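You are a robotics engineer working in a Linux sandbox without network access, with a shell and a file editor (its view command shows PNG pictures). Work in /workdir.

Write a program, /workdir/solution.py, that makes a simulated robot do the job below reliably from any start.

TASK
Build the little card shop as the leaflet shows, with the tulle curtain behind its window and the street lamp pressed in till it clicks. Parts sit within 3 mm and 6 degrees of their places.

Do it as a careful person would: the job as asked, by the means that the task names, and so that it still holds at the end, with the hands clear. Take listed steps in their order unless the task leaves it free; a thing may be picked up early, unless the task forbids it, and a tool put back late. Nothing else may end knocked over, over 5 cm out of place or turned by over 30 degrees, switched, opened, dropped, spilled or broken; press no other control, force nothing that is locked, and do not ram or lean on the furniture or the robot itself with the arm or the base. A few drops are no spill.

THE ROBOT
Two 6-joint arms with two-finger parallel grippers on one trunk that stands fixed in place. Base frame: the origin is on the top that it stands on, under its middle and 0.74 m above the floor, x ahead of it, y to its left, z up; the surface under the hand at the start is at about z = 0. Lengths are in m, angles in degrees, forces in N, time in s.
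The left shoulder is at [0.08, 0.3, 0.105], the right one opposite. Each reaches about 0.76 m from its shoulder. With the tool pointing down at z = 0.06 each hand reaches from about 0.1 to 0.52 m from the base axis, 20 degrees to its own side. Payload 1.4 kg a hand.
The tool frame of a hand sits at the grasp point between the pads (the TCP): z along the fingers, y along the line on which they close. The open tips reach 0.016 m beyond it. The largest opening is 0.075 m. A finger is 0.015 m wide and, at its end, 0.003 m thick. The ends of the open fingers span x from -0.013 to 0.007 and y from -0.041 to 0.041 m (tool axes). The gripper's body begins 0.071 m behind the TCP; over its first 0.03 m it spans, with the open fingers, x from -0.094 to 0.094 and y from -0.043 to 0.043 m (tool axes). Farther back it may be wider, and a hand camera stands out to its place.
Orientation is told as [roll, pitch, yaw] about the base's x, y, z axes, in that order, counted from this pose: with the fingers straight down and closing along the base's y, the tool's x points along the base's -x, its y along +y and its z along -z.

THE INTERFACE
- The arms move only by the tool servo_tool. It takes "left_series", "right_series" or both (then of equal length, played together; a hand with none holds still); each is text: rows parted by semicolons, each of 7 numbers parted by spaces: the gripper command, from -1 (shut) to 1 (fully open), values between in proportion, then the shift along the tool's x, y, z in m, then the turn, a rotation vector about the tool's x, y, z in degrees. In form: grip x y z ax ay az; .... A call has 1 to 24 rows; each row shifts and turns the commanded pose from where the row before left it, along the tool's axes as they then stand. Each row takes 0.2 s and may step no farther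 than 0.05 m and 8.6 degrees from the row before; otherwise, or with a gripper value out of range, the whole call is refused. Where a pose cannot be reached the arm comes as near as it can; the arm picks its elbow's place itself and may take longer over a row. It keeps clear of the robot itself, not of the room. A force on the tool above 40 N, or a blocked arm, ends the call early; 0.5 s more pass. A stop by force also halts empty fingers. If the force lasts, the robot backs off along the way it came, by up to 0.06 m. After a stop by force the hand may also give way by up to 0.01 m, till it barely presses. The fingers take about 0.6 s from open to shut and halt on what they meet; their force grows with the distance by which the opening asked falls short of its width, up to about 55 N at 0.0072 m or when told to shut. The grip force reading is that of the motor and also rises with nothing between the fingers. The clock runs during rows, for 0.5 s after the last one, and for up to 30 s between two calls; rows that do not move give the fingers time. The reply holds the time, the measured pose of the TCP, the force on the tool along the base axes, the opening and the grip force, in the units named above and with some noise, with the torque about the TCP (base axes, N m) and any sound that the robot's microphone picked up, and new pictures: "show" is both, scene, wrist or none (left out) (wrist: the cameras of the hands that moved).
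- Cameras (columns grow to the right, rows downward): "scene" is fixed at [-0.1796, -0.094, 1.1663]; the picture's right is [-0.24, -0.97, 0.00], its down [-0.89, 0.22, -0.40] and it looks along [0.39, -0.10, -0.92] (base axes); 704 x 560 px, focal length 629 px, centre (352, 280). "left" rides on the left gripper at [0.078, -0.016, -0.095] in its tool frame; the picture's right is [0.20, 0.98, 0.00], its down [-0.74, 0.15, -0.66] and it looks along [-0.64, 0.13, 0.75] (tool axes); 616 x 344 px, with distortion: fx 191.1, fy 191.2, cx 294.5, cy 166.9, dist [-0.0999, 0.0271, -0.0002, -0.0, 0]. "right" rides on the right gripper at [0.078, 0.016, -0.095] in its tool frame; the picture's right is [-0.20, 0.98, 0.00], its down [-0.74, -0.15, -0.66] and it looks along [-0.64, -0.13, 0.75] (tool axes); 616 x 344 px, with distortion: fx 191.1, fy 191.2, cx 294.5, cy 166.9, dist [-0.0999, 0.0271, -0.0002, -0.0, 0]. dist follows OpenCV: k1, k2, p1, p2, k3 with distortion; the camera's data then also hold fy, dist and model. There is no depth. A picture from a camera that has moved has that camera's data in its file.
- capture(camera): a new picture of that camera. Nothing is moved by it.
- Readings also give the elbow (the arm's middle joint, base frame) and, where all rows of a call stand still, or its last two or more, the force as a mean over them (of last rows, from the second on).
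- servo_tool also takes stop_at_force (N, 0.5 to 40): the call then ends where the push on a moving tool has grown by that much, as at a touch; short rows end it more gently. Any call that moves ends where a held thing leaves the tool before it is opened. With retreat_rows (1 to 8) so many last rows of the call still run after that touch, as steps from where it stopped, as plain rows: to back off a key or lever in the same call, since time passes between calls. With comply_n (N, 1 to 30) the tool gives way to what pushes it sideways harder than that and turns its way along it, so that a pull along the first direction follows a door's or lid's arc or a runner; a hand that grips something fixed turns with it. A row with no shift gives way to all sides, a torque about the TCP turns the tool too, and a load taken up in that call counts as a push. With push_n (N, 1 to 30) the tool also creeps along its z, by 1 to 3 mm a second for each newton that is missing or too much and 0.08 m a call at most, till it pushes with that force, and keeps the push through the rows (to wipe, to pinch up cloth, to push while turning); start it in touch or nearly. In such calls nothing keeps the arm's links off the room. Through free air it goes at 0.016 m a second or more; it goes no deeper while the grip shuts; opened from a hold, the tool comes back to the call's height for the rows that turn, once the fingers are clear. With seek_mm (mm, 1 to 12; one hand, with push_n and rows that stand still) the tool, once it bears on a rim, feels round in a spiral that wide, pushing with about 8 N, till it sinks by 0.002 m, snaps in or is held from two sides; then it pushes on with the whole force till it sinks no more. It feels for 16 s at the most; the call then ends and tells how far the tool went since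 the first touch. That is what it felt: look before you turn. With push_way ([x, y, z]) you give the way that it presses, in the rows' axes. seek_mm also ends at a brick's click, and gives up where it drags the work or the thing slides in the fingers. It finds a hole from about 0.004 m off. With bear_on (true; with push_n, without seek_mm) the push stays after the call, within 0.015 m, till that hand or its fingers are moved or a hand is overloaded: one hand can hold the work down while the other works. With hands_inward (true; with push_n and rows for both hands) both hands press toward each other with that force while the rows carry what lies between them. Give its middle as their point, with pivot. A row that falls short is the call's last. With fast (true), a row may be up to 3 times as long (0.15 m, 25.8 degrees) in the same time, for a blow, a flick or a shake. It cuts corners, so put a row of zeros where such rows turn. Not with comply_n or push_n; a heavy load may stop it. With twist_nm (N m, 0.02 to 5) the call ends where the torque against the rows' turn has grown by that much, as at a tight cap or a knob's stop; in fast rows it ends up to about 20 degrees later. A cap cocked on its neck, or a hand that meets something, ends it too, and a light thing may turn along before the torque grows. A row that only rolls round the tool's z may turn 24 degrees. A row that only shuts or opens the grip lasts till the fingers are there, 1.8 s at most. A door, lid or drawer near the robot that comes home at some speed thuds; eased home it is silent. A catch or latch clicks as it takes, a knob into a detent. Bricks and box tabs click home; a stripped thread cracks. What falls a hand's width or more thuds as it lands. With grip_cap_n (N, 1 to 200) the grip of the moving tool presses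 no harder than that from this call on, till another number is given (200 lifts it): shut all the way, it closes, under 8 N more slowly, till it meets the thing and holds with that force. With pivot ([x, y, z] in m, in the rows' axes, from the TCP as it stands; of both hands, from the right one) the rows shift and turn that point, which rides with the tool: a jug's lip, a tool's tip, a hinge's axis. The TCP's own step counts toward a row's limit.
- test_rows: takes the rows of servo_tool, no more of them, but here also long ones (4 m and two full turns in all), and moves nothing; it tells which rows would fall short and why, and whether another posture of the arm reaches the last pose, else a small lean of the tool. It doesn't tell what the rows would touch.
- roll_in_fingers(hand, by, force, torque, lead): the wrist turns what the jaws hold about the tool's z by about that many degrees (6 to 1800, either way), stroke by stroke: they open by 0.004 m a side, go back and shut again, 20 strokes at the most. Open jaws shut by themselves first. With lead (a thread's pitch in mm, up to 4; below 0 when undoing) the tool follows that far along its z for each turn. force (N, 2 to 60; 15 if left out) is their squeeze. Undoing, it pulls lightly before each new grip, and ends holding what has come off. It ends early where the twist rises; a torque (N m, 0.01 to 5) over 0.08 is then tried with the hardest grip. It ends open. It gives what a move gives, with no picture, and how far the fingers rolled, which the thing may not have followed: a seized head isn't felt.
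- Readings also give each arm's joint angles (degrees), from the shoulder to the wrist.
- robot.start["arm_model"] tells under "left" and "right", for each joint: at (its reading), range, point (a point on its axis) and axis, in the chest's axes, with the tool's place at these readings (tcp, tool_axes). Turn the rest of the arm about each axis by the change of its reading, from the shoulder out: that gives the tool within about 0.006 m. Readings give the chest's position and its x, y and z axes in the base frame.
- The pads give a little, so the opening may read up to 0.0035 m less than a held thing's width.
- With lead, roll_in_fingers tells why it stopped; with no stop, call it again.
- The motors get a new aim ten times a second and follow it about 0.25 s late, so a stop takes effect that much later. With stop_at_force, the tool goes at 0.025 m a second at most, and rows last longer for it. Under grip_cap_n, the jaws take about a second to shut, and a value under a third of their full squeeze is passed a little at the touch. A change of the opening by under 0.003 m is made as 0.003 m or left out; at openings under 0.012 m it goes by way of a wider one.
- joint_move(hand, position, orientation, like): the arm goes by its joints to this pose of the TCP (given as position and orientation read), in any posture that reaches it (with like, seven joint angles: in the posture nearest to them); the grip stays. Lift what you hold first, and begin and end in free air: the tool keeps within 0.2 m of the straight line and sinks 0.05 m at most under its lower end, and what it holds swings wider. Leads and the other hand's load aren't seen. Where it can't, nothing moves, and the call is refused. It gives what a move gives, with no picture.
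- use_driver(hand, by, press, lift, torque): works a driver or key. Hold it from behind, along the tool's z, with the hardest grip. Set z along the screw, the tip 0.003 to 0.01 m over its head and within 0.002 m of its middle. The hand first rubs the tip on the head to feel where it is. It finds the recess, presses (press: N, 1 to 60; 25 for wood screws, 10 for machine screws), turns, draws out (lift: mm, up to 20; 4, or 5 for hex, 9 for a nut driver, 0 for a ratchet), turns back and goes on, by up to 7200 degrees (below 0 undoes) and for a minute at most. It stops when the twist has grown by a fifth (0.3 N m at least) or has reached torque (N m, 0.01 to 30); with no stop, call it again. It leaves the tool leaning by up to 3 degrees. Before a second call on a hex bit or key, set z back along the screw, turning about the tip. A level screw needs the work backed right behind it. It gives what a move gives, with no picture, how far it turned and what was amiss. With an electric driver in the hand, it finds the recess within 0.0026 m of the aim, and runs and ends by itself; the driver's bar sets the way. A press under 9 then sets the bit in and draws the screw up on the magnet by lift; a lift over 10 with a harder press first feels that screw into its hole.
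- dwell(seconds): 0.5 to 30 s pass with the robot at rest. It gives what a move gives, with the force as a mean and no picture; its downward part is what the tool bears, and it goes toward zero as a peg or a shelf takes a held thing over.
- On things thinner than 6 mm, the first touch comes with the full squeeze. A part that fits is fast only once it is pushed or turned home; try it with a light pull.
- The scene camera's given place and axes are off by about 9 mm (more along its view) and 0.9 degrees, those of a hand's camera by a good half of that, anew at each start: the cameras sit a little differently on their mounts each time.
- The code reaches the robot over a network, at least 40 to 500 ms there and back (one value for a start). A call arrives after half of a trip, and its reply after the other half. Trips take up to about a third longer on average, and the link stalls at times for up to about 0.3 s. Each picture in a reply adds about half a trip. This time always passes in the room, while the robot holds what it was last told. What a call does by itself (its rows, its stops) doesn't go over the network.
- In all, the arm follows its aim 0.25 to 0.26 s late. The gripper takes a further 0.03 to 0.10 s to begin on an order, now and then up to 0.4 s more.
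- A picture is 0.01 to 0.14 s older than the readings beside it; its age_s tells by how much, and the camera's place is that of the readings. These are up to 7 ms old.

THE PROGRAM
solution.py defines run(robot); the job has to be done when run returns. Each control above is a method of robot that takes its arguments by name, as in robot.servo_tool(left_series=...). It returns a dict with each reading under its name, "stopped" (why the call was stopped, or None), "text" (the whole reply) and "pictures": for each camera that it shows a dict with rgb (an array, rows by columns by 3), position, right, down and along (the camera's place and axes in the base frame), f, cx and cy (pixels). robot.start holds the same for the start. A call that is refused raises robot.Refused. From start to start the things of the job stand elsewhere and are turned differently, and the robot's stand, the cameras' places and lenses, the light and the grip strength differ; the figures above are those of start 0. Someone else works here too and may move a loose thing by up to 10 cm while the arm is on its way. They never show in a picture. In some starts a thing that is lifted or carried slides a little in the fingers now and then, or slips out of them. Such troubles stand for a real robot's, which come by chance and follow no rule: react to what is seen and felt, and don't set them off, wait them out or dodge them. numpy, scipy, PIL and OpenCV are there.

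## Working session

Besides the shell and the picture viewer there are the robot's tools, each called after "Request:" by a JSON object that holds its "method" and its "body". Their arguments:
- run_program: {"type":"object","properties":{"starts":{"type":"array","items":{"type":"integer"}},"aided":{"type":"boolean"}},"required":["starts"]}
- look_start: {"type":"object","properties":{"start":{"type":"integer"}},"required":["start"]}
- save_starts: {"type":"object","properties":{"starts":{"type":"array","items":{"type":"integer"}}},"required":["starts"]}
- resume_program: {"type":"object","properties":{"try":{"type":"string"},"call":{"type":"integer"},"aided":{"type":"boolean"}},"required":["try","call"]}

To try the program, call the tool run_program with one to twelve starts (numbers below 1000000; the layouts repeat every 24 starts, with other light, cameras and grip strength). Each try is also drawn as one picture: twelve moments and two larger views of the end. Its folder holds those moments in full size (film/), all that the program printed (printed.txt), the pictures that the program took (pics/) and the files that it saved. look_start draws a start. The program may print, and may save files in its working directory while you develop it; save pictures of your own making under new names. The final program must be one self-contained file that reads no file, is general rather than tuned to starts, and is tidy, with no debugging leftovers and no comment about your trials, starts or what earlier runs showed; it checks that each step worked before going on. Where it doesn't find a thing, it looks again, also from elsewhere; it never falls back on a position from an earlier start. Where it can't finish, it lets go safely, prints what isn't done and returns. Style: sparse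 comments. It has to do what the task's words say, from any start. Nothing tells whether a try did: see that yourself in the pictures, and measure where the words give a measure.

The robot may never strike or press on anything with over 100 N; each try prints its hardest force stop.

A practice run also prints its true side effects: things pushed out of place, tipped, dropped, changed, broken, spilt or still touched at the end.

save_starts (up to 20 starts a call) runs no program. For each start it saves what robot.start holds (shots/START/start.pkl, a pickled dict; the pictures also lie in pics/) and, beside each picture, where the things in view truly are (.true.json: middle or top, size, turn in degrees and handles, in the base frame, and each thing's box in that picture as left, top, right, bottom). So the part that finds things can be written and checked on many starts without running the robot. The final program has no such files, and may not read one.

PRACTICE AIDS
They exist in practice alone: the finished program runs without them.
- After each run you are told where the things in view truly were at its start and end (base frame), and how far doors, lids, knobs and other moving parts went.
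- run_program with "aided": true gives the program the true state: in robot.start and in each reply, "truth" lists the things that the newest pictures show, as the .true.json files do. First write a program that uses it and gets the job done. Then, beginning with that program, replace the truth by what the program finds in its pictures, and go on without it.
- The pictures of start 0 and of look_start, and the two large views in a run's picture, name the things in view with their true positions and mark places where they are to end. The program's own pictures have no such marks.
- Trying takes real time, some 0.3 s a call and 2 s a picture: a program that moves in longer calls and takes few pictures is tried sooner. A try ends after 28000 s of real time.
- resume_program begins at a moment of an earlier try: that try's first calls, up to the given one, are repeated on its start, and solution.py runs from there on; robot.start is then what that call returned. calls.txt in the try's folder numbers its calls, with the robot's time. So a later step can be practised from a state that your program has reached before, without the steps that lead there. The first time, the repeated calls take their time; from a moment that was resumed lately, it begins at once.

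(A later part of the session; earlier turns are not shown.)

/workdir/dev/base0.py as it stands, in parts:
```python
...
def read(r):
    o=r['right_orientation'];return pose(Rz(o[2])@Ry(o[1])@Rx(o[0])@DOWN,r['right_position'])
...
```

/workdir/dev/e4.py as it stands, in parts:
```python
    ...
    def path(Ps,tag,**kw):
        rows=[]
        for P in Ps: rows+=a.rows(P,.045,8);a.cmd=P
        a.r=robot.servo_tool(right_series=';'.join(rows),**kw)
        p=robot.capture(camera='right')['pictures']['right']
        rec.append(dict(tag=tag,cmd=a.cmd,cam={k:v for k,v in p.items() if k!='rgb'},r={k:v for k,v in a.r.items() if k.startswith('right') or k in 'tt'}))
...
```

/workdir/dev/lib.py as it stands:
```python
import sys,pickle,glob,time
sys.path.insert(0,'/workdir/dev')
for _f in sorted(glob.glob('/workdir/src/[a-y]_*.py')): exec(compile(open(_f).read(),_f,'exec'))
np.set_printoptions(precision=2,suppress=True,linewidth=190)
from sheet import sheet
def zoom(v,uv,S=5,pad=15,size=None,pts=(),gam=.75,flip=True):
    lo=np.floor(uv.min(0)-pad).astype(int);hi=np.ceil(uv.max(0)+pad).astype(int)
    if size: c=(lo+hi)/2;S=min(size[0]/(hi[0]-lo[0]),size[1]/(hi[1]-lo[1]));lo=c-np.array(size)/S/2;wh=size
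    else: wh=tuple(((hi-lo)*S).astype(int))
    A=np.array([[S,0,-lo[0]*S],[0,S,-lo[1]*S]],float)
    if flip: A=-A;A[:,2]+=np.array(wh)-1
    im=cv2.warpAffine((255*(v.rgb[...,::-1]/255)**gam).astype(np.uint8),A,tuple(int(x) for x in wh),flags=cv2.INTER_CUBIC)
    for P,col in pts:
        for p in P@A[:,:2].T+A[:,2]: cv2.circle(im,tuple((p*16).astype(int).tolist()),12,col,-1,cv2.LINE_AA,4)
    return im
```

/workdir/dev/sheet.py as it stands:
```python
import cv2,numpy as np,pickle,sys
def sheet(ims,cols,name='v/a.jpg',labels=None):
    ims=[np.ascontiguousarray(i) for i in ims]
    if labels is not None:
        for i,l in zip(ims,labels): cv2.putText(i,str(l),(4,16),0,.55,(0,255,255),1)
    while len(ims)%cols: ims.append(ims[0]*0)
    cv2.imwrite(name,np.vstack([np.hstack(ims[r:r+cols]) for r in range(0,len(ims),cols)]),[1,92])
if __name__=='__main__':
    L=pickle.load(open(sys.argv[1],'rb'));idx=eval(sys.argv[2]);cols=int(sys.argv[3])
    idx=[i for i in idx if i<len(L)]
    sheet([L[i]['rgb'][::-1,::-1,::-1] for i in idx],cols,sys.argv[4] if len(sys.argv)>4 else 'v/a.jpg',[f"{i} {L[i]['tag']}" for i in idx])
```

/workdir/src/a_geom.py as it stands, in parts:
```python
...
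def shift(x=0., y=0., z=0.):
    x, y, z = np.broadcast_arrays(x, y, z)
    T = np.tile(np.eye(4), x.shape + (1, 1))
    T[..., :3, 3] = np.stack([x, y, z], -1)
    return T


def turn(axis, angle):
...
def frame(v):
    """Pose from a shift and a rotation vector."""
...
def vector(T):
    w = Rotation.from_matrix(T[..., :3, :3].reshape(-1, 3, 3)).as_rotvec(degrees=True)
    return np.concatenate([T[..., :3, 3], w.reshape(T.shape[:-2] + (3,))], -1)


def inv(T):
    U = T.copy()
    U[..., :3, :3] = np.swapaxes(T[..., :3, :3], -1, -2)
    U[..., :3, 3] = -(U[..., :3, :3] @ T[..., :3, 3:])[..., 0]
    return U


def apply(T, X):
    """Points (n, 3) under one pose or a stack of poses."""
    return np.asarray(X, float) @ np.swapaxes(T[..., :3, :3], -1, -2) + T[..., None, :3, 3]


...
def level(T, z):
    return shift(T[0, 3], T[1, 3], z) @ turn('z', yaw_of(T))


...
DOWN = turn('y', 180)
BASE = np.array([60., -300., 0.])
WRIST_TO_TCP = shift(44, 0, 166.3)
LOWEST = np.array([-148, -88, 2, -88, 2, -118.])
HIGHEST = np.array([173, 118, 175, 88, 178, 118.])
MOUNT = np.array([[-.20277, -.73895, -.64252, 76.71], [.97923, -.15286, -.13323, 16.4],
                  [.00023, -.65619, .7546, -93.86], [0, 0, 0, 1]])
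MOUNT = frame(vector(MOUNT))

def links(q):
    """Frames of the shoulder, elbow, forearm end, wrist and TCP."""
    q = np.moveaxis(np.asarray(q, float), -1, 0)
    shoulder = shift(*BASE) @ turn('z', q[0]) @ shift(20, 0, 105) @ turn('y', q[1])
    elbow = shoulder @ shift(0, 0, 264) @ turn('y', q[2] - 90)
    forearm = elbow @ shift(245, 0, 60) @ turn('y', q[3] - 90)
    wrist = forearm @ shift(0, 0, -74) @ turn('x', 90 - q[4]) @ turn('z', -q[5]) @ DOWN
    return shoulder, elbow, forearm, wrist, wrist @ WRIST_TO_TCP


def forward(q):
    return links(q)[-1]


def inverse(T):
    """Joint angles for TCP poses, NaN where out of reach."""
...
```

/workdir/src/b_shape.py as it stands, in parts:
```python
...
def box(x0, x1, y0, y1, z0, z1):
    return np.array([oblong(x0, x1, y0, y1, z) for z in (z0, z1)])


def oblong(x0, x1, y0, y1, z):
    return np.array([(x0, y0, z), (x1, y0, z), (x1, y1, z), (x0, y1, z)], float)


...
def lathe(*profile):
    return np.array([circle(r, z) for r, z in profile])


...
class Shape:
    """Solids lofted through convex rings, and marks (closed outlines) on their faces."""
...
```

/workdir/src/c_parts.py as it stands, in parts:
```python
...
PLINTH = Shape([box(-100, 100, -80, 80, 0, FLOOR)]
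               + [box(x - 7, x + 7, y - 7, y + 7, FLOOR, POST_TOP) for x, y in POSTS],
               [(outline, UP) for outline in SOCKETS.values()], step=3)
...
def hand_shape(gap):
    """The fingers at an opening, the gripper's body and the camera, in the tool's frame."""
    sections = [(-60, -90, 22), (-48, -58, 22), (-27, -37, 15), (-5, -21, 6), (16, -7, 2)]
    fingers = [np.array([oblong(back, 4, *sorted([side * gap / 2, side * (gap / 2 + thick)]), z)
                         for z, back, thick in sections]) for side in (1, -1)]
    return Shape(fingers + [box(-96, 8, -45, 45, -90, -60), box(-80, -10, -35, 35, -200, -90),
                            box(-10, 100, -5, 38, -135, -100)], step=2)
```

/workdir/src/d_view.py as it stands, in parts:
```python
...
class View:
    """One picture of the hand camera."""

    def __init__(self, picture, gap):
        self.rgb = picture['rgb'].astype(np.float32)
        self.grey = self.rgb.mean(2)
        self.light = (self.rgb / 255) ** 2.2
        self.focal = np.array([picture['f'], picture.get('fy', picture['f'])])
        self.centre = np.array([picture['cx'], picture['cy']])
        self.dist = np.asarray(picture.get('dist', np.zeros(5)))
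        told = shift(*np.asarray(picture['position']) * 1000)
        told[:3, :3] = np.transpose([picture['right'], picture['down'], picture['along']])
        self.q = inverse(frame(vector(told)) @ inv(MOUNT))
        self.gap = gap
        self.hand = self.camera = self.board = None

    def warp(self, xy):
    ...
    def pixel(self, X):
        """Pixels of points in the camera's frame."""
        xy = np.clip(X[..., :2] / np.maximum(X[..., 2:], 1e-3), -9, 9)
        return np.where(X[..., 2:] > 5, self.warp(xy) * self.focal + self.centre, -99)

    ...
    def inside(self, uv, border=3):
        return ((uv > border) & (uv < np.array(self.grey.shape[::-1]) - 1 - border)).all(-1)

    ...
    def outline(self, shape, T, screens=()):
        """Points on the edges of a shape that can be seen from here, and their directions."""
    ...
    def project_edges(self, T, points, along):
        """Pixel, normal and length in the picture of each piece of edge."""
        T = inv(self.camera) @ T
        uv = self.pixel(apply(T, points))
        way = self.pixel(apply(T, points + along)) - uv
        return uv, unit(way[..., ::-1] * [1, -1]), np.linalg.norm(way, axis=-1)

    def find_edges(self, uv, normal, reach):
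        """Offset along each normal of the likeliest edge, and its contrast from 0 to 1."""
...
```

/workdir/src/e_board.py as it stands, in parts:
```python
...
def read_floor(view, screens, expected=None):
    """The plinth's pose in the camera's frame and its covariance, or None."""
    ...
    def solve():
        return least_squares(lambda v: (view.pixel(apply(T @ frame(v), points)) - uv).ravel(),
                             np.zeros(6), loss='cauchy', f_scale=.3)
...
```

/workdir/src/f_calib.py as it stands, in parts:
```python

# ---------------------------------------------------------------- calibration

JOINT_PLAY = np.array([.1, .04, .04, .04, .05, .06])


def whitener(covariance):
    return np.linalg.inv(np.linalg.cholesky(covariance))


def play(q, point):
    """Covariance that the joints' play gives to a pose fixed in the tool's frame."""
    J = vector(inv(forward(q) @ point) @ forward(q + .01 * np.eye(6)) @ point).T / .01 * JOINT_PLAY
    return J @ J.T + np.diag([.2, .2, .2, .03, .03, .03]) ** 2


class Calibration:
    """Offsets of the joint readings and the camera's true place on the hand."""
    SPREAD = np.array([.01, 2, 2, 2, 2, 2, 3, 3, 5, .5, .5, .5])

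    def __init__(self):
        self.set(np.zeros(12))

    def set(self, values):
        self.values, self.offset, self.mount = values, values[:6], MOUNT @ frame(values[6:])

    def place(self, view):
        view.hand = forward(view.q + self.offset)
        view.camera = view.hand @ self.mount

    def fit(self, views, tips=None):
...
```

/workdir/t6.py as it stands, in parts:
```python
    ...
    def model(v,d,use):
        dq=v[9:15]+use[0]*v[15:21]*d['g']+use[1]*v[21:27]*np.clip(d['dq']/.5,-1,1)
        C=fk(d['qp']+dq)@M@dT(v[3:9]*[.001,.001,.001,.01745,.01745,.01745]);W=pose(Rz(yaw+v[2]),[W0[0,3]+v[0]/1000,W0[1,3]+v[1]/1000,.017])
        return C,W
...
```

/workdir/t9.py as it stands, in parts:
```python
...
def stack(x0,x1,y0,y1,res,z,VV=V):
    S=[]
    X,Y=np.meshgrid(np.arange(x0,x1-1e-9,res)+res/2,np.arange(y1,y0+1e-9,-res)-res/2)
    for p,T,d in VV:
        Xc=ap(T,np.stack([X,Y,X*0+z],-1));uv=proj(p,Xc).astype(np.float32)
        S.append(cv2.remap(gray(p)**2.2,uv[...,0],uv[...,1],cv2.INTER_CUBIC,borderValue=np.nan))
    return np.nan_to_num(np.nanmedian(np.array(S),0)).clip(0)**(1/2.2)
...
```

```bash
cd /workdir; cat > /tmp/t2.py <<'E'
import sys;sys.path.insert(0,'/workdir/dev')
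from lib import *
import os
if not os.path.exists('v/VW.pkl'):
  VV={}
  for run in ['009_start7','009_start2','009_start12','009_start9']:
    L=pickle.load(open(f'runs/{run}/log.pkl','rb'));V=[];c=Calibration();prev=None
    for i,p in enumerate(L):
      v=View(p,p['gap']*1000);c.place(v);v.dbg=None;v.board=read_floor(v,[(hand_shape(round(v.gap)),v.hand)])
      dq=v.q-prev if prev is not None else v.q*0;prev=v.q
      if p['tag']=='rand' and not v.board: print(run,i,v.dbg)
      if v.board and p['tag']=='rand': V.append((v.q,v.board[0],v.board[1],dq,i))
    VV[run]=V
  pickle.dump(VV,open('v/VW.pkl','wb'))
VV=pickle.load(open('v/VW.pkl','rb'))
def grav(q):
    sh,el,fo,wr,tcp=links(q);w5=fo@shift(0,0,-74)
    ms=[(1.3,apply(sh,[[0,0,135]])[:,0],1),(.9,apply(el,[[120,0,40]])[:,0],2),(.45,apply(fo,[[25,0,-40]])[:,0],3),(.4,apply(wr,[[0,0,10]])[:,0],4),(.7,apply(wr,[[3,0,80]])[:,0],5)]
    ax=[None,(sh,1,1),(el,1,1),(fo,1,1),(w5,0,-1),(wr,2,1)];t=np.zeros(q.shape)
    for m,c,l in ms:
        for j in range(1,l+1):
            F,k,s=ax[j];t[:,j]+=(np.cross((c-F[:,:3,3])/1000,[0,0,-9.81*m])*F[:,:3,k]*s).sum(1)
    return t
if __name__=='__main__':
 for run,V in VV.items():
  q,seen,cov,dq,ii=map(np.array,zip(*V));g=grav(q);print(run,len(q),'g sd',g.std(0),g.mean(0),'q sd',q.std(0))
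  white=np.array([whitener(c+play(a,MOUNT@s)) for a,s,c in zip(q,seen,cov)]);start=level(forward(q[0])@MOUNT@seen[0],0)
  for name,use in [('base',[]),('z tilt',[15,16,17]),('flex',range(19,23)),('flex z bl',[15,*range(19,23),*range(24,30)]),('fl z t bl',[15,16,17,*range(19,23),*range(24,30)]),('all',range(15,36))]:
    m=np.zeros(36);m[:15]=1;m[list(use)]=1
    def mis(x):
      x=x*m;pl=forward(q+x[:6]+x[18:24]*g+x[24:30]*np.clip(dq/.5,-1,1)+x[30:36]*(q-q.mean(0))/100)@MOUNT@frame(x[6:12])@seen
      return (white@vector(inv(pl)@frame([0,0,x[15],x[16],x[17],0])@start@shift(x[12],x[13])@turn('z',x[14]))[...,None]).ravel()
    x=least_squares(lambda x:np.r_[mis(x),x[:12]/Calibration.SPREAD,x[15]/10,x[16:]/2],np.zeros(36),loss='soft_l1').x
    print('%10s %.2f'%(name,np.median(np.abs(mis(x)))*1.48),x[1:6],MOUNT[:3,:3]@x[6:9],x[9:12],x[list(use)])
E
python /tmp/t2.py
```

```text
009_start7 39 g sd [0.   2.75 0.33 0.38 0.24 0.01] [ 0.    3.45  5.3   0.45  0.01 -0.  ] q sd [30.31 22.52 19.42 12.8  26.29 74.26]
      base 1.32 [-0.17  0.05 -1.76 -0.44 -3.53] [ 5.29  2.08 -9.33] [-0.49 -0.04 -0.29] []
    z tilt 1.09 [ 0.02 -0.58 -1.09 -0.37 -3.57] [ 5.11  2.15 -9.75] [-0.5  -0.03 -0.29] [ 4.13 -0.    0.33]
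      flex 1.20 [-0.52 -0.05 -1.88 -0.43 -3.52] [ 5.15  2.08 -9.68] [-0.47 -0.04 -0.29] [ 0.05  0.05  0.19 -0.19]
 flex z bl 0.98 [-0.48 -0.49 -1.53 -0.43 -3.53] [  5.18   2.11 -10.12] [-0.48 -0.03 -0.29] [ 1.85  0.05  0.07  0.13 -0.21 -0.11 -0.   -0.01  0.01 -0.03 -0.03]
 fl z t bl 0.89 [-0.05 -0.42 -1.6  -0.34 -3.6 ] [ 5.13  2.16 -8.78] [-0.49 -0.02 -0.28] [ 2.38  0.09  0.65  0.06  0.07  0.31  0.69 -0.12 -0.01 -0.03  0.   -0.02 -0.04]
       all 0.87 [ 0.64 -1.16 -1.59 -0.35 -3.6 ] [ 5.22  2.17 -8.59] [-0.5  -0.02 -0.29] [ 2.36  0.11  0.68  0.   -0.14  0.21  0.28  1.16  1.97 -0.12 -0.01 -0.02  0.   -0.02 -0.03 -0.03  2.37 -0.19 -0.06  0.36 -0.02]
009_start2 40 g sd [0.   2.55 0.29 0.4  0.23 0.01] [ 0.    2.38  5.24  0.45  0.01 -0.  ] q sd [31.98 21.56 15.18  9.76 25.08 72.22]
      base 2.20 [-0.11  0.73  1.63  1.4  -0.21] [ 0.02  1.06 -7.75] [-0.72  0.01 -0.08] []
    z tilt 1.01 [ 0.37 -0.55  2.88  1.74 -0.33] [-0.23  1.34 -8.64] [-0.66 -0.02 -0.14] [ 6.78 -0.33  0.85]
      flex 2.15 [-0.58  0.84  1.18  1.45 -0.2 ] [-0.17  0.97 -9.12] [-0.68 -0.   -0.09] [ 0.06  0.07  0.29 -0.67]
 flex z bl 1.65 [-0.32 -0.66  2.67  1.44 -0.18] [-0.23  1.   -9.7 ] [-0.69 -0.01 -0.1 ] [ 6.59  0.02  0.08 -0.16 -0.81 -0.11  0.01 -0.01 -0.05 -0.06  0.02]
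 fl z t bl 0.86 [ 0.27 -0.48  2.37  1.73 -0.32] [-0.21  1.33 -7.66] [-0.66 -0.02 -0.14] [ 4.61 -0.25  1.1   0.05  0.1   0.25  0.65 -0.11 -0.01 -0.03 -0.03 -0.01 -0.01]
       all 0.86 [ 1.38 -1.25  1.6   1.75 -0.32] [-0.14  1.31 -7.25] [-0.66 -0.02 -0.14] [ 1.27 -0.25  1.13  0.   -0.44  0.38  0.57  0.63  1.37 -0.12  0.   -0.02 -0.03 -0.01 -0.01  0.08  6.45 -0.05  0.84 -0.07 -0.01]
009_start12 40 g sd [0.   2.55 0.31 0.37 0.24 0.01] [ 0.    3.13  5.31  0.48 -0.01 -0.  ] q sd [29.67 21.22 17.67 11.73 25.65 74.63]
      base 1.52 [-0.21 -0.12 -2.58  2.63 -3.28] [ 3.63  0.74 -2.53] [ 0.22  0.16 -0.02] []
    z tilt 1.34 [-0.07 -0.91 -1.8   2.79 -3.38] [ 3.47  0.8  -3.04] [ 0.24  0.14 -0.04] [ 3.45 -0.21  0.28]
      flex 1.49 [-0.58 -0.11 -2.65  2.66 -3.24] [ 3.51  0.66 -2.83] [ 0.24  0.16 -0.01] [0.06 0.03 0.16 0.02]
 flex z bl 1.38 [-0.44 -1.03 -1.82  2.65 -3.25] [ 3.53  0.63 -3.19] [ 0.23  0.15 -0.01] [ 3.77  0.04  0.04 -0.02  0.01 -0.11 -0.04 -0.05 -0.03 -0.   -0.06]
 fl z t bl 0.98 [-0.17 -1.3  -1.8   2.81 -3.35] [ 3.46  0.77 -2.22] [ 0.24  0.16 -0.02] [ 3.2  -0.15  0.53  0.05  0.1   0.05  0.68 -0.12 -0.04 -0.03 -0.04 -0.01 -0.05]
       all 0.90 [ 1.02 -2.72 -1.59  2.82 -3.34] [ 3.54  0.77 -1.8 ] [ 0.25  0.16 -0.02] [ 3.45 -0.15  0.54  0.   -0.31  0.33 -0.1   1.93  2.21 -0.13 -0.04 -0.02 -0.04 -0.02 -0.04  0.09  4.55 -0.15 -0.38  1.12 -0.01]
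009_start9 40 g sd [0.   2.34 0.23 0.36 0.23 0.01] [ 0.    2.03  5.14  0.41 -0.03 -0.  ] q sd [41.73 20.03 13.33  7.48 24.54 78.5 ]
      base 2.31 [ 0.37  0.24  0.94 -0.25 -0.33] [ 0.4  -1.   -5.69] [ 0.07 -0.88 -0.42] []
    z tilt 1.08 [ 0.7  -0.67  1.78 -0.   -0.68] [ 0.42 -0.71 -6.5 ] [ 0.08 -0.85 -0.53] [ 6.56 -0.19  1.2 ]
      flex 2.08 [-0.09 -0.67  0.63 -0.25 -0.37] [ 0.24 -0.9  -6.97] [ 0.08 -0.87 -0.44] [ 0.12  0.25  0.26 -0.3 ]
 flex z bl 2.20 [-0.02 -1.34  1.29 -0.27 -0.37] [ 0.27 -0.95 -7.49] [ 0.09 -0.87 -0.43] [ 3.37  0.11  0.24  0.03 -0.35 -0.09 -0.04  0.01  0.02  0.01 -0.04]
 fl z t bl 0.79 [ 0.49 -1.14  1.11 -0.   -0.68] [ 0.45 -0.72 -5.36] [ 0.08 -0.81 -0.51] [ 4.14 -0.01  1.36  0.1   0.22  0.41  0.64 -0.13 -0.04 -0.03 -0.   -0.04 -0.05]
       all 0.69 [ 1.4  -1.34  0.91 -0.01 -0.66] [ 0.47 -0.66 -5.55] [ 0.07 -0.81 -0.52] [ 3.59  0.01  1.36  0.   -0.38  0.31  0.53  0.53  0.75 -0.14 -0.03 -0.01  0.   -0.04 -0.04  0.04  5.73 -0.29  0.1  -0.12 -0.03]
```

```bash
cd /workdir; cat > /tmp/t4.py <<'E'
import sys;sys.path.insert(0,'/workdir/dev')
from lib import *
VV=pickle.load(open('v/VW.pkl','rb'));D=[]
for run,V in VV.items():
  q,seen,cov,dq,ii=map(np.array,zip(*V))
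  D.append((q,seen,dq,np.array([whitener(c+play(a,MOUNT@s)) for a,s,c in zip(q,seen,cov)]),level(forward(q[0])@MOUNT@seen[0],0)))
def mis(X):
  o=[];k=X[:10]
  for (q,seen,dq,white,start),x in zip(D,X[10:].reshape(-1,18)):
    s=lambda a:np.sin(np.radians(a));z=q[:,0]*0
    f=np.c_[z,k[0]*s(q[:,1]),k[1]*s(q[:,1]),k[2]*s(q[:,1:4].sum(1)-180),k[3]*s(q[:,4]-90),z]
    pl=shift(*BASE)@frame([0,0,*x[15:18],0])@shift(*-BASE)@forward(q+x[:6]+f+k[4:10]*np.clip(dq/.5,-1,1))@MOUNT@frame(x[6:12])@seen
    o.append((white@vector(inv(pl)@start@shift(x[12],x[13])@turn('z',x[14]))[...,None]).ravel());o.append(x[:12]/Calibration.SPREAD)
  return np.concatenate(o)
X=least_squares(mis,np.zeros(10+18*4),loss='soft_l1').x;print(X[:10],np.median(np.abs(mis(X)))*1.48);print(X[10:].reshape(-1,18))
pickle.dump(dict(zip(VV,X[10:].reshape(-1,18))),open('v/CAL9.pkl','wb'))
E
python /tmp/t4.py
```

```text
[ 0.35  0.11 -0.48 -0.35 -0.12 -0.01 -0.02 -0.02 -0.02 -0.03] 0.902179065750509
[[  0.     0.18  -0.04  -1.51  -0.35  -3.6    1.08   1.9  -10.43  -0.5   -0.02  -0.29  12.32   9.59   3.75  -1.73  -0.09  -0.63]
 [ -0.     0.5    0.05   2.41   1.73  -0.31   1.35   5.17  -6.    -0.67  -0.02  -0.14  11.86 -17.67   0.21  -5.14   0.23  -1.1 ]
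 [ -0.    -0.01  -0.27  -2.27   2.8   -3.34   0.06  -1.2   -3.96   0.24   0.17  -0.02 -20.76  -7.13   3.51  -1.71   0.14  -0.54]
 [  0.     0.88  -0.28   1.47   0.01  -0.68  -0.81   3.54  -4.47   0.07  -0.83  -0.52   1.58   5.35   0.34  -4.42   0.04  -1.35]]
```

```bash
cd /workdir; python - <<'E'
s=open('src/a_geom.py').read()
a=s.index('def links(q)')
s=s[:a]+'''class Kinematics:
    """The arm as its motors read it or, given a calibration, as it truly stands.

    A calibration holds six joint offsets, the camera's shift and turn on its mount,
    and the height and lean of the arm's stand.
    """

    def __init__(self, calibration=None):
        self.values = x = np.zeros(15) if calibration is None else calibration
        self.give = 0 if calibration is None else np.array([0, .35, 0, -.48, -.35, 0])
        self.mount = MOUNT @ frame(x[6:12])
        self.stand = shift(*BASE) @ shift(230) @ frame([0, 0, *x[12:], 0]) @ shift(-230)

    def error(self, q):
        lean = q - 90 * np.eye(6)[4]
        lean[..., 3] = q[..., 1:4].sum(-1) - 180
        return self.values[:6] + self.give * np.sin(np.radians(lean))

    def links(self, q):
        """Frames of the shoulder, elbow, forearm end and TCP."""
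        q = np.asarray(q, float)
        q = np.moveaxis(q + self.error(q), -1, 0)
        shoulder = self.stand @ turn('z', q[0]) @ shift(20, 0, 105) @ turn('y', q[1])
        elbow = shoulder @ shift(0, 0, 264) @ turn('y', q[2] - 90)
        forearm = elbow @ shift(245, 0, 60) @ turn('y', q[3] - 90)
        wrist = forearm @ shift(0, 0, -74) @ turn('x', 90 - q[4]) @ turn('z', -q[5]) @ DOWN
        return shoulder, elbow, forearm, wrist @ WRIST_TO_TCP

    def pose(self, q):
        return self.links(q)[-1]

    def joints(self, T):
        """Motor angles for poses of the TCP, NaN where out of reach."""
        W = inv(self.stand) @ T @ inv(WRIST_TO_TCP)
        x, y, z = np.moveaxis(W[..., :3, 3], -1, 0)
        swing = np.degrees(np.arctan2(y, x))
        M = turn('z', -swing) @ W @ DOWN
        pitch = np.arctan2(M[..., 0, 2], M[..., 2, 2])
        out, up = np.hypot(x, y) - 20 + 74 * np.sin(pitch), z - 105 + 74 * np.cos(pitch)
        a, b = 264, math.hypot(245, 60)
        cos = (out ** 2 + up ** 2 - a * a - b * b) / (2 * a * b)
        bend = np.arccos(np.where(np.abs(cos) <= 1, cos, np.nan))
        q2 = np.degrees(np.arctan2(out, up) - np.arctan2(b * np.sin(bend), a + b * np.cos(bend)))
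        q3 = np.degrees(bend + math.atan2(60, 245))
        q = np.stack([swing, q2, q3, np.degrees(pitch) + 180 - q2 - q3,
                      90 + np.degrees(np.arcsin(np.clip(M[..., 1, 2], -1, 1))),
                      -np.degrees(np.arctan2(M[..., 1, 0], M[..., 1, 1]))], -1)
        return q - self.error(q - self.values[:6])

    def room(self, q):
        """Degrees left to the nearest joint limit."""
        low = LOWEST + np.maximum(-self.values[:6] - 2, 0)
        high = HIGHEST - np.maximum(self.values[:6] - 2, 0)
        return np.nan_to_num(np.minimum(q - low, high - q).min(-1), nan=-99)

    def jacobian(self, q, point):
        """Motion, in its own axes, of a frame fixed to the tool, per degree of each joint."""
        return vector(inv(self.pose(q) @ point) @ self.pose(q + .01 * np.eye(6)) @ point).T / .01


MOTORS = Kinematics()
'''
open('src/a_geom.py','w').write(s)
s=open('src/d_view.py').read()
s=s.replace("self.q = inverse(frame","self.q = MOTORS.joints(frame").replace("def __init__(self, picture, gap):","def __init__(self, picture, gap, model):")
s=s.replace('''        self.gap = gap
        self.hand = self.camera = self.board = None
''','''        self.gap, self.board = gap, None
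        self.place(model)

    def place(self, model):
        self.hand = model.pose(self.q)
        self.camera = self.hand @ model.mount
        self.fingers = hand_shape(round(self.gap)), self.hand
''')
s+='''

def align(shape, T, sights, prior, spread, reaches=(4, 2.5, 1.5)):
    """Fits a shape's pose to edges in pictures.

    Each sight is (view, carrier, screens), with the shape at carrier @ T. The fit is drawn
    toward the pose prior by the spread of each of its six coordinates.
    Gives the pose and the share of the outline that lies on an edge.
    """
    nudges, support = frame(.05 * np.eye(6)), 0.
    for reach in reaches:
        rows = []
        for view, carrier, screens in sights:
            points, along = view.outline(shape, carrier @ T, screens)
            if len(points):
                uv, normal, length = view.project_edges(carrier @ T, points, along)
                moved = view.pixel(apply(inv(view.camera) @ carrier @ T @ nudges, points))
                rows.append(np.c_[((moved - uv) * normal).sum(-1).T / .05,
                                  np.transpose(view.find_edges(uv, normal, reach)), length])
        if not rows:
            return T, 0.
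        rows = np.vstack(rows)
        J, (offset, contrast, length) = rows[:, :6], rows[:, 6:].T
        off = vector(inv(prior) @ T)
        P = (vector(inv(prior) @ T @ nudges) - off).T / .05 / np.reshape(spread, (6, 1))
        step = np.zeros(6)
        for scale in np.array([1, .6, .4, .3, .3]) * reach:
            weight = contrast * length / (1 + ((offset - J @ step) / scale) ** 2) ** 2
            step = np.linalg.solve(J.T * weight @ J + P.T @ P, J.T * weight @ offset - P.T @ (off / spread))
        T = T @ frame(step)
        support = (contrast * (np.abs(offset - J @ step) < .7)) @ length / (length.sum() + 5)
    return T, support
'''
open('src/d_view.py','w').write(s)
open('src/f_calib.py','w').write('''

# ---------------------------------------------------------------- calibration

JOINT_PLAY = np.array([.12, .04, .04, .04, .05, .06])
USUAL = np.r_[np.zeros(14), -.9]
SPREAD = np.array([.01, 1, 1, 2.5, 2.5, 2.5, 3, 3, 6, .5, .5, .5, 1, .3, .5])


def floor_covariance(view, model):
    """How far the plinth as seen may lie from where the joint readings put it."""
    J = model.jacobian(view.q, model.mount @ view.board[0]) * JOINT_PLAY
    return view.board[1] + J @ J.T + np.diag([.2, .2, .2, .03, .03, .03]) ** 2


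def calibrate(model, views):
    """Fits the arm to pictures of the plinth at rest; also gives each picture's misfit."""
    q, seen = np.array([v.q for v in views]), np.array([v.board[0] for v in views])
    white = np.linalg.inv(np.linalg.cholesky([floor_covariance(v, model) for v in views]))
    start = level(model.pose(q[-1]) @ model.mount @ seen[-1], 0)

    def misfit(x):
        arm = Kinematics(x[:15])
        plinth = start @ shift(*x[15:17]) @ turn('z', x[17])
        return (white @ vector(inv(arm.pose(q) @ arm.mount @ seen) @ plinth)[..., None]).ravel()
    x = least_squares(lambda x: np.r_[misfit(x), (x[:15] - USUAL) / SPREAD],
                      np.r_[model.values, 0, 0, 0], loss='soft_l1', f_scale=2).x
    return Kinematics(x[:15]), np.sqrt((misfit(x).reshape(-1, 6) ** 2).mean(1))
''')
E
cat > /tmp/t5.py <<'E'
import sys;sys.path.insert(0,'/workdir/dev')
from lib import *
M={}
for run in ['009_start7','009_start2','009_start12','009_start9']:
    L=pickle.load(open(f'runs/{run}/log.pkl','rb'));m=Kinematics(USUAL);V=[]
    for p in L:
      if p['tag']!='rand': continue
      v=View(p,p['gap']*1000,m);v.board=read_floor(v,[v.fingers])
      if v.board: V.append(v)
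    m,f=calibrate(m,V);print(run,m.values,f.mean());M[run]=m.values
    rng=np.random.default_rng(0);Q=np.array([v.q for v in V]);T=m.pose(Q)
    for n in (6,10):
      E=[]
      for k in range(8):
        m2,f=calibrate(Kinematics(USUAL),[V[i] for i in rng.permutation(len(V))[:n]]);E.append(np.r_[vector(m2.mount@inv(m.mount)),(m2.pose(Q)-T)[:,2,3].std()])
      print('  ',n,np.sqrt(np.mean(np.square(E),0)))
pickle.dump(M,open('v/CAL9.pkl','wb'))
E
python /tmp/t5.py
```

```text
009_start7 [  0.     0.2   -0.09  -1.54  -0.36  -3.59   1.09   1.67 -10.15  -0.5   -0.03  -0.28   1.08  -0.11  -0.6 ] 0.940323731988698
   6 [0.25 0.19 0.57 0.03 0.07 0.01 0.15]
   10 [0.15 0.12 0.25 0.04 0.03 0.   0.15]
009_start2 [-0.    0.51  0.08  2.31  1.74 -0.32  1.35  4.99 -5.8  -0.67 -0.02 -0.13 -0.15  0.25 -1.08] 1.015729726829701
   6 [0.22 0.25 1.08 0.03 0.05 0.01 0.27]
   10 [0.1  0.11 0.27 0.04 0.04 0.01 0.16]
009_start12 [-0.    0.03 -0.3  -2.31  2.8  -3.35  0.02 -1.4  -3.72  0.24  0.17 -0.02  0.85  0.13 -0.53] 1.259840512532379
   6 [0.19 0.17 0.67 0.07 0.07 0.01 0.31]
   10 [0.22 0.11 0.68 0.06 0.03 0.01 0.27]
009_start9 [-0.    0.88 -0.28  1.41  0.01 -0.6  -0.92  3.42 -4.31  0.07 -0.79 -0.56  1.33  0.03 -1.33] 1.0581491691275704
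   6 [0.22 0.32 0.68 0.03 0.02 0.03 0.25]
   10 [0.08 0.17 0.6  0.04 0.03 0.02 0.2 ]
```

```bash
cd /workdir; cat >> dev/lib.py <<'E'
def param_fit(build,x,sig,groups,reaches=(4,2.5,2,1.5,1.5),h=.05):
    """build(x)->Shape ; groups: list of dict(T,prior,spread,sights). joint fit of shape params and poses"""
    x=np.array(x,float);x0=x.copy();n=len(x);N=n+6*len(groups);sig=np.array(sig,float)
    for reach in reaches:
        S=build(x);JJ=[];OO=[]
        dP=[]
        for i in range(n):
            # same sampling for the nudged shape
            S2=build(x+1e-5*np.eye(n)[i]);dP.append((S2.points-S.points)/1e-5 if S2.points.shape==S.points.shape else (S.points-build(x-1e-5*np.eye(n)[i]).points)/1e-5)
        dP=np.array(dP);tree=cKDTree(S.points)
        for g,G in enumerate(groups):
            for view,car,scr in G['sights']:
                T=car@G['T'];p,al=view.outline(S,T,scr)
                if not len(p): continue
                uv,nr,ln=view.project_edges(T,p,al);off,c=view.find_edges(uv,nr,reach);k=tree.query(p)[1];A=inv(view.camera)@T
                J=np.zeros((len(p),N));J[:,:n]=((view.pixel(apply(A,p+h*dP[:,k]))-uv)*nr).sum(-1).T/h
                J[:,n+6*g:n+6*g+6]=((view.pixel(apply(A@frame(h*np.eye(6)),p))-uv)*nr).sum(-1).T/h
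                JJ.append(J);OO.append(np.c_[off,c*ln,ln])
        J=np.vstack(JJ);off,w0,ln=np.vstack(OO).T
        s=np.concatenate([sig]+[G['spread'] for G in groups]);d=np.concatenate([x-x0]+[vector(inv(G['prior'])@G['T']) for G in groups]);st=np.zeros(N)
        for sc in np.array([1,.6,.4,.3,.3])*reach:
            w=w0/(1+((off-J@st)/sc)**2)**2;H=J.T*w@J+np.diag(1/s**2);st=np.linalg.solve(H,J.T*w@off-d/s**2)
        x=x+st[:n]
        for g,G in enumerate(groups): G['T']=G['T']@frame(st[n+6*g:n+6*g+6])
    print('support %.2f'%((w0*(np.abs(off-J@st)<.7)).sum()/ln.sum()),'x',x,'\n   sd',np.sqrt(np.diag(np.linalg.inv(H)))[:n])
    return x
def overlay(view,S,T,scr=(),size=(380,380),pad=8,every=1):
    p,al=view.outline(S,T,scr);uv=view.pixel(apply(inv(view.camera)@T,p))
    if not len(uv): return np.zeros(size[::-1]+(3,),np.uint8)
    return zoom(view,uv,size=size,pad=pad,pts=[(uv[::every],(0,255,0))])
E
cat > /tmp/t6.py <<'E'
import sys;sys.path.insert(0,'/workdir/dev')
from lib import *
M=pickle.load(open('v/CAL9.pkl','rb'))
def build(x,side):
    zt,f0,b0,t0,z1,f1,b1,t1,f2,b2,t2,i0,i1=x
    return np.array([oblong(b,f,*sorted([side*i,side*t]),z) for z,f,b,t,i in [(-25,f2,b2,t2,i1),(z1,f1,b1,t1,i0),(zt,f0,b0,t0,i0)]])
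x0=[12,4,-5,2,-5,4,-18,6,4,-35,14,0,.5]
VS={}
for run in M:
    L=pickle.load(open(f'runs/{run}/log.pkl','rb'));m=Kinematics(M[run]);VS[run]=[View(p,p['gap']*1000,m) for p in L[:24]]
class Tip(Shape): pass
ims=[]
for side in (1,-1):
    def B(x):
        S=Shape([build(x,side)],step=1);k=S.points[:,2]>-24.9
        S.points,S.along,S.normals,S.sharp=S.points[k],S.along[k],S.normals[:,k],S.sharp[k]&False;return S
    G=[dict(T=np.eye(4),prior=np.eye(4),spread=[1,1,1,.3,.3,.5],sights=[(v,v.hand@shift(0,side*v.gap/2),[]) for v in VS[r] if v.gap>10]) for r in M]
    x=param_fit(B,x0,[3]*13,G,reaches=(6,5,4,3,2,1.5,1.5))
    for g in G: print(vector(g['T']))
    for g in G[:2]:
      for v,c,_ in g['sights'][:2]: ims.append(overlay(v,B(x),c@g['T']))
sheet(ims,4)
E
python /tmp/t6.py
```

```text
Traceback (most recent call last):
  File "/tmp/t6.py", line 18, in <module>
    x=param_fit(B,x0,[3]*13,G,reaches=(6,5,4,3,2,1.5,1.5))
  File "/workdir/dev/lib.py", line 24, in param_fit
    S2=build(x+1e-5*np.eye(n)[i]);dP.append((S2.points-S.points)/1e-5 if S2.points.shape==S.points.shape else (S.points-build(x-1e-5*np.eye(n)[i]).points)/1e-5)
                                                                                                               ~~~~~~~~^~~~~~~~~~~~~~~~~~~~~~~~~~~~~~~~~~
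ValueError: operands could not be broadcast together with shapes (255,3) (256,3) 
```

View /workdir/v/a.jpg

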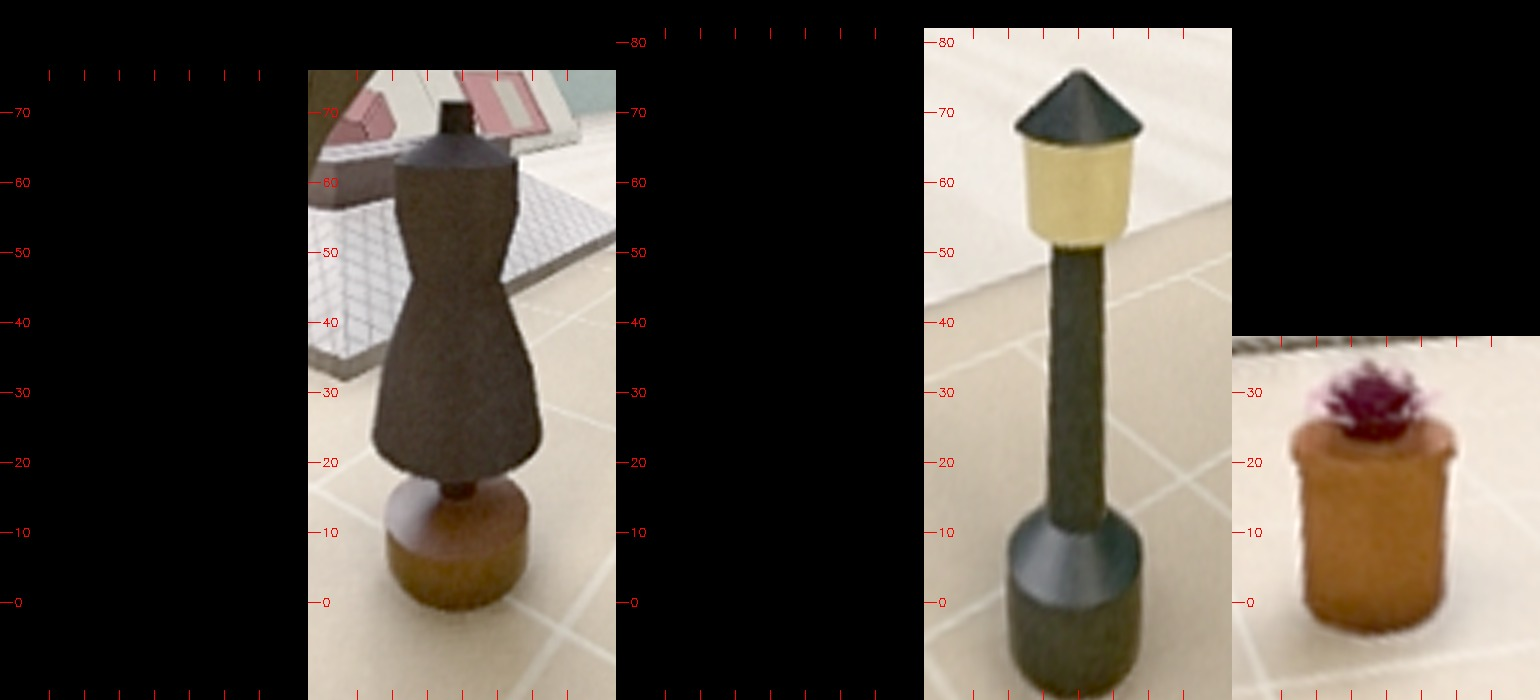

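```bash
cd /workdir; sed -i 's/x=np.array(x,float);x0=x.copy()/x=np.array(x,float)+np.random.default_rng(0).uniform(.002,.01,len(x));x0=x.copy()/' dev/lib.py; python /tmp/t6.py
```

```text
support 0.85 x [ 14.32   6.26  -8.59   3.05 -11.02   5.53 -24.91   7.62   6.48 -41.52  12.45   0.18   1.57] 
   sd [0.52 0.48 0.68 0.47 0.57 0.49 0.66 0.47 0.51 0.96 0.52 0.47 0.48]
[-0.41  0.17  0.28  0.39  0.02  0.01]
[-0.18 -0.15 -0.02  0.51 -0.03 -0.17]
[ 0.03 -0.29  0.12  0.51  0.08 -0.4 ]
[-0.64  0.53  0.04  0.47  0.1   0.51]
support 0.90 x [ 14.94   5.86  -6.41   3.06 -11.59   6.07 -27.53   7.4    6.37 -40.87  12.42  -0.03   1.13] 
   sd [0.51 0.48 0.5  0.48 0.59 0.5  0.6  0.49 0.53 0.86 0.58 0.47 0.5 ]
[-0.25  0.1   0.06 -0.11  0.04  0.42]
[-0.49 -0.33  0.31 -0.08  0.08  0.15]
[-0.69 -0.49  0.61 -0.12  0.05 -0.15]
[ 0.25  0.57 -0.79 -0.19  0.09  1.08]
```

View /workdir/v/a.jpg

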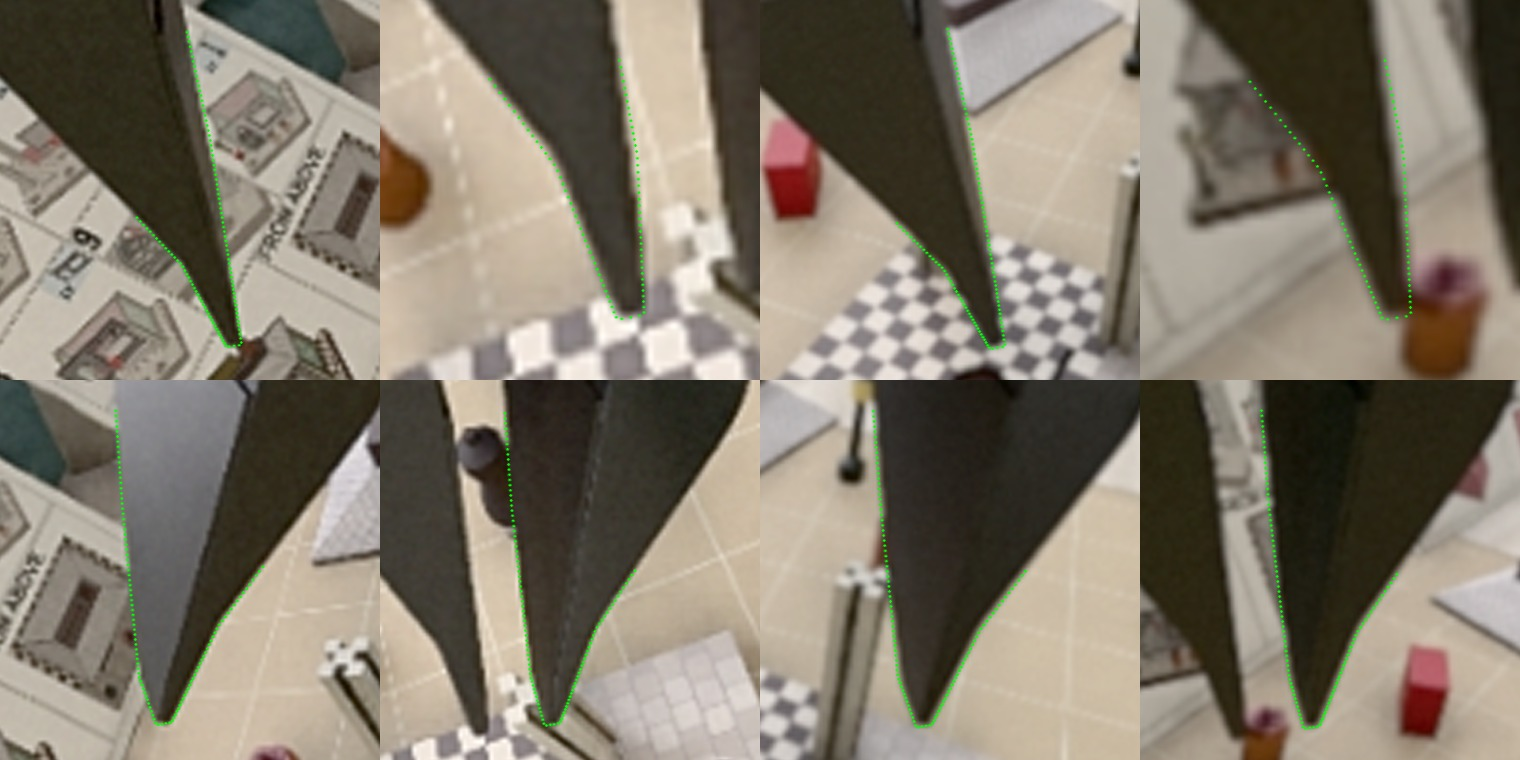

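```bash
cd /workdir; python - <<'E'
s=open('src/c_parts.py').read()
s=s.replace("sections = [(-60, -90, 22), (-48, -58, 22), (-27, -37, 15), (-5, -21, 6), (16, -7, 2)]","sections = [(-60, -90, 23), (-48, -68, 23), (-25, -41, 12.5), (-11, -26, 7.5), (15, -7, 3)]").replace("oblong(back, 4,","oblong(back, 6,")
open('src/c_parts.py','w').write(s)
E
cat > dev/d9.py <<'E'
from lib import *
M=pickle.load(open('/workdir/v/CAL9.pkl','rb'));DATA={}
for run in M:
    L=pickle.load(open(f'/workdir/runs/{run}/log.pkl','rb'));m=Kinematics(M[run]);V=[View(p,p['gap']*1000,m) for p in L];tr={}
    for p,v in zip(L,V):
        v.tag=p['tag']
        for t in p['truth'] or []:
            T=shift(t['centre'][0]*1000,t['centre'][1]*1000,t['foot_top_z'][0]*1000)@turn('z',t['yaw']);l=tr.setdefault(t['name'],[])
            if not any(np.linalg.norm(T-U)<9 for U in l): l.append(T)
    b=[v.camera@read_floor(v,[v.fingers])[0] for v in V[:12] if read_floor(v,[v.fingers])];P=b[0]@frame(np.mean(vector(inv(b[0])@np.array(b)),0))
    a=np.angle(complex(*(P[:2,3]-BASE[:2]))/complex(*(tr['shop plinth'][0][:2,3]-BASE[:2])),deg=True);A=shift(*BASE)@turn('z',a)@shift(*-BASE);A=shift(*(P-A@tr['shop plinth'][0])[:2,3])@A
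    tr={k:[A@T for T in l] for k,l in tr.items()};tr['shop plinth']=[P];DATA[run]=(V,tr,A)
    print(run,'j1',round(a,2),vector(inv(P)@A@inv(A)@P)[:0],vector(shift(*-BASE)@A@shift(*BASE))[:2])
def groups(name,S,dmax,n=6,spread=(4,4,3,.3,.3,3)):
    G=[]
    for run,(V,tr,A) in DATA.items():
      for T in tr.get(name,[]):
        c=[]
        for v in V:
            scr=[v.fingers]+([(PLINTH,tr['shop plinth'][0])] if name!='shop plinth' else []);d=np.linalg.norm(v.camera[:3,3]-T[:3,3])
            if d<dmax and len(v.outline(S,T,scr)[0])>.8*len(v.outline(S,T)[0]) and v.inside(v.pixel(apply(inv(v.camera)@T,S.corners))).mean()>.7: c.append((d,len(c),(v,np.eye(4),scr)))
        if len(c)>1: G.append(dict(T=T,prior=T,spread=spread,sights=[s for _,_,s in sorted(c)[:n]],run=run))
    return G
def show(G,S,n=8,name='v/a.jpg',size=(380,380),cols=4):
    c=sorted([(np.linalg.norm(s[0].camera[:3,3]-g['T'][:3,3])+40*j,i,j) for i,g in enumerate(G) for j,s in enumerate(g['sights'])])[:n]
    return [overlay(G[i]['sights'][j][0],S,G[i]['T'],G[i]['sights'][j][2],size=size) for _,i,j in c]
E
cat > /tmp/t7.py <<'E'
import sys;sys.path.insert(0,'/workdir/dev')
from d9 import *
ims=[]
for name,B,x0 in [('little shop counter',lambda x:Shape([box(-x[0],x[0],-x[1],x[1],0,x[2])]),[19,10,34]),('brick chimney',lambda x:Shape([box(-x[0],x[0],-x[0],x[0],0,x[1])]),[9,34]),
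  ('little dress form',lambda x:Shape([lathe((x[0],0),(x[0],x[1]),(2.5,x[2]),(2.5,x[3]),(x[4],x[3]),(x[5],30),(x[6],x[7]),(x[8],54),(x[9],x[10]),(x[11],x[12]),(x[11],70))]),[10.5,7,10,20,13,11.3,6.5,44,9.4,9.2,61,2.3,65]),
  ('little street lamp',lambda x:Shape([lathe((x[0],0),(x[0],x[1]),(x[2],x[3]),(x[2],x[4]),(x[5],x[4]),(x[6],x[7]),(x[8],x[7]),(.3,76))]),[9,12,3.5,17,55,6.5,7.2,68,8.3]),
  ('little rose pot',lambda x:Shape([lathe((x[0],0),(x[1],x[2]),(x[3],x[2]),(x[3],x[4]),(x[5],x[4]))]),[10,10.3,21,11.5,24,8])]:
    S=B(np.array(x0));G=groups(name,S,330);print(name,[len(g['sights']) for g in G])
    for g in G: g['T']=align(S,g['T'],g['sights'],g['prior'],g['spread'],(6,4,3))[0]
    x=param_fit(B,x0,[1.5]*len(x0),G,reaches=(2.5,2,1.5,1.5))
    print(np.array([(g['T']-g['prior'])[:3,3] for g in G]).round(1).tolist());ims+=show(G,B(x),4,size=(330,300))
sheet(ims,4)
E
python /tmp/t7.py
```

```text
Traceback (most recent call last):
  File "/tmp/t7.py", line 2, in <module>
    from d9 import *
  File "/workdir/dev/d9.py", line 10, in <module>
    b=[v.camera@read_floor(v,[v.fingers])[0] for v in V[:12] if read_floor(v,[v.fingers])];P=b[0]@frame(np.mean(vector(inv(b[0])@np.array(b)),0))
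                                                                                             ~^^^
IndexError: list index out of range
```

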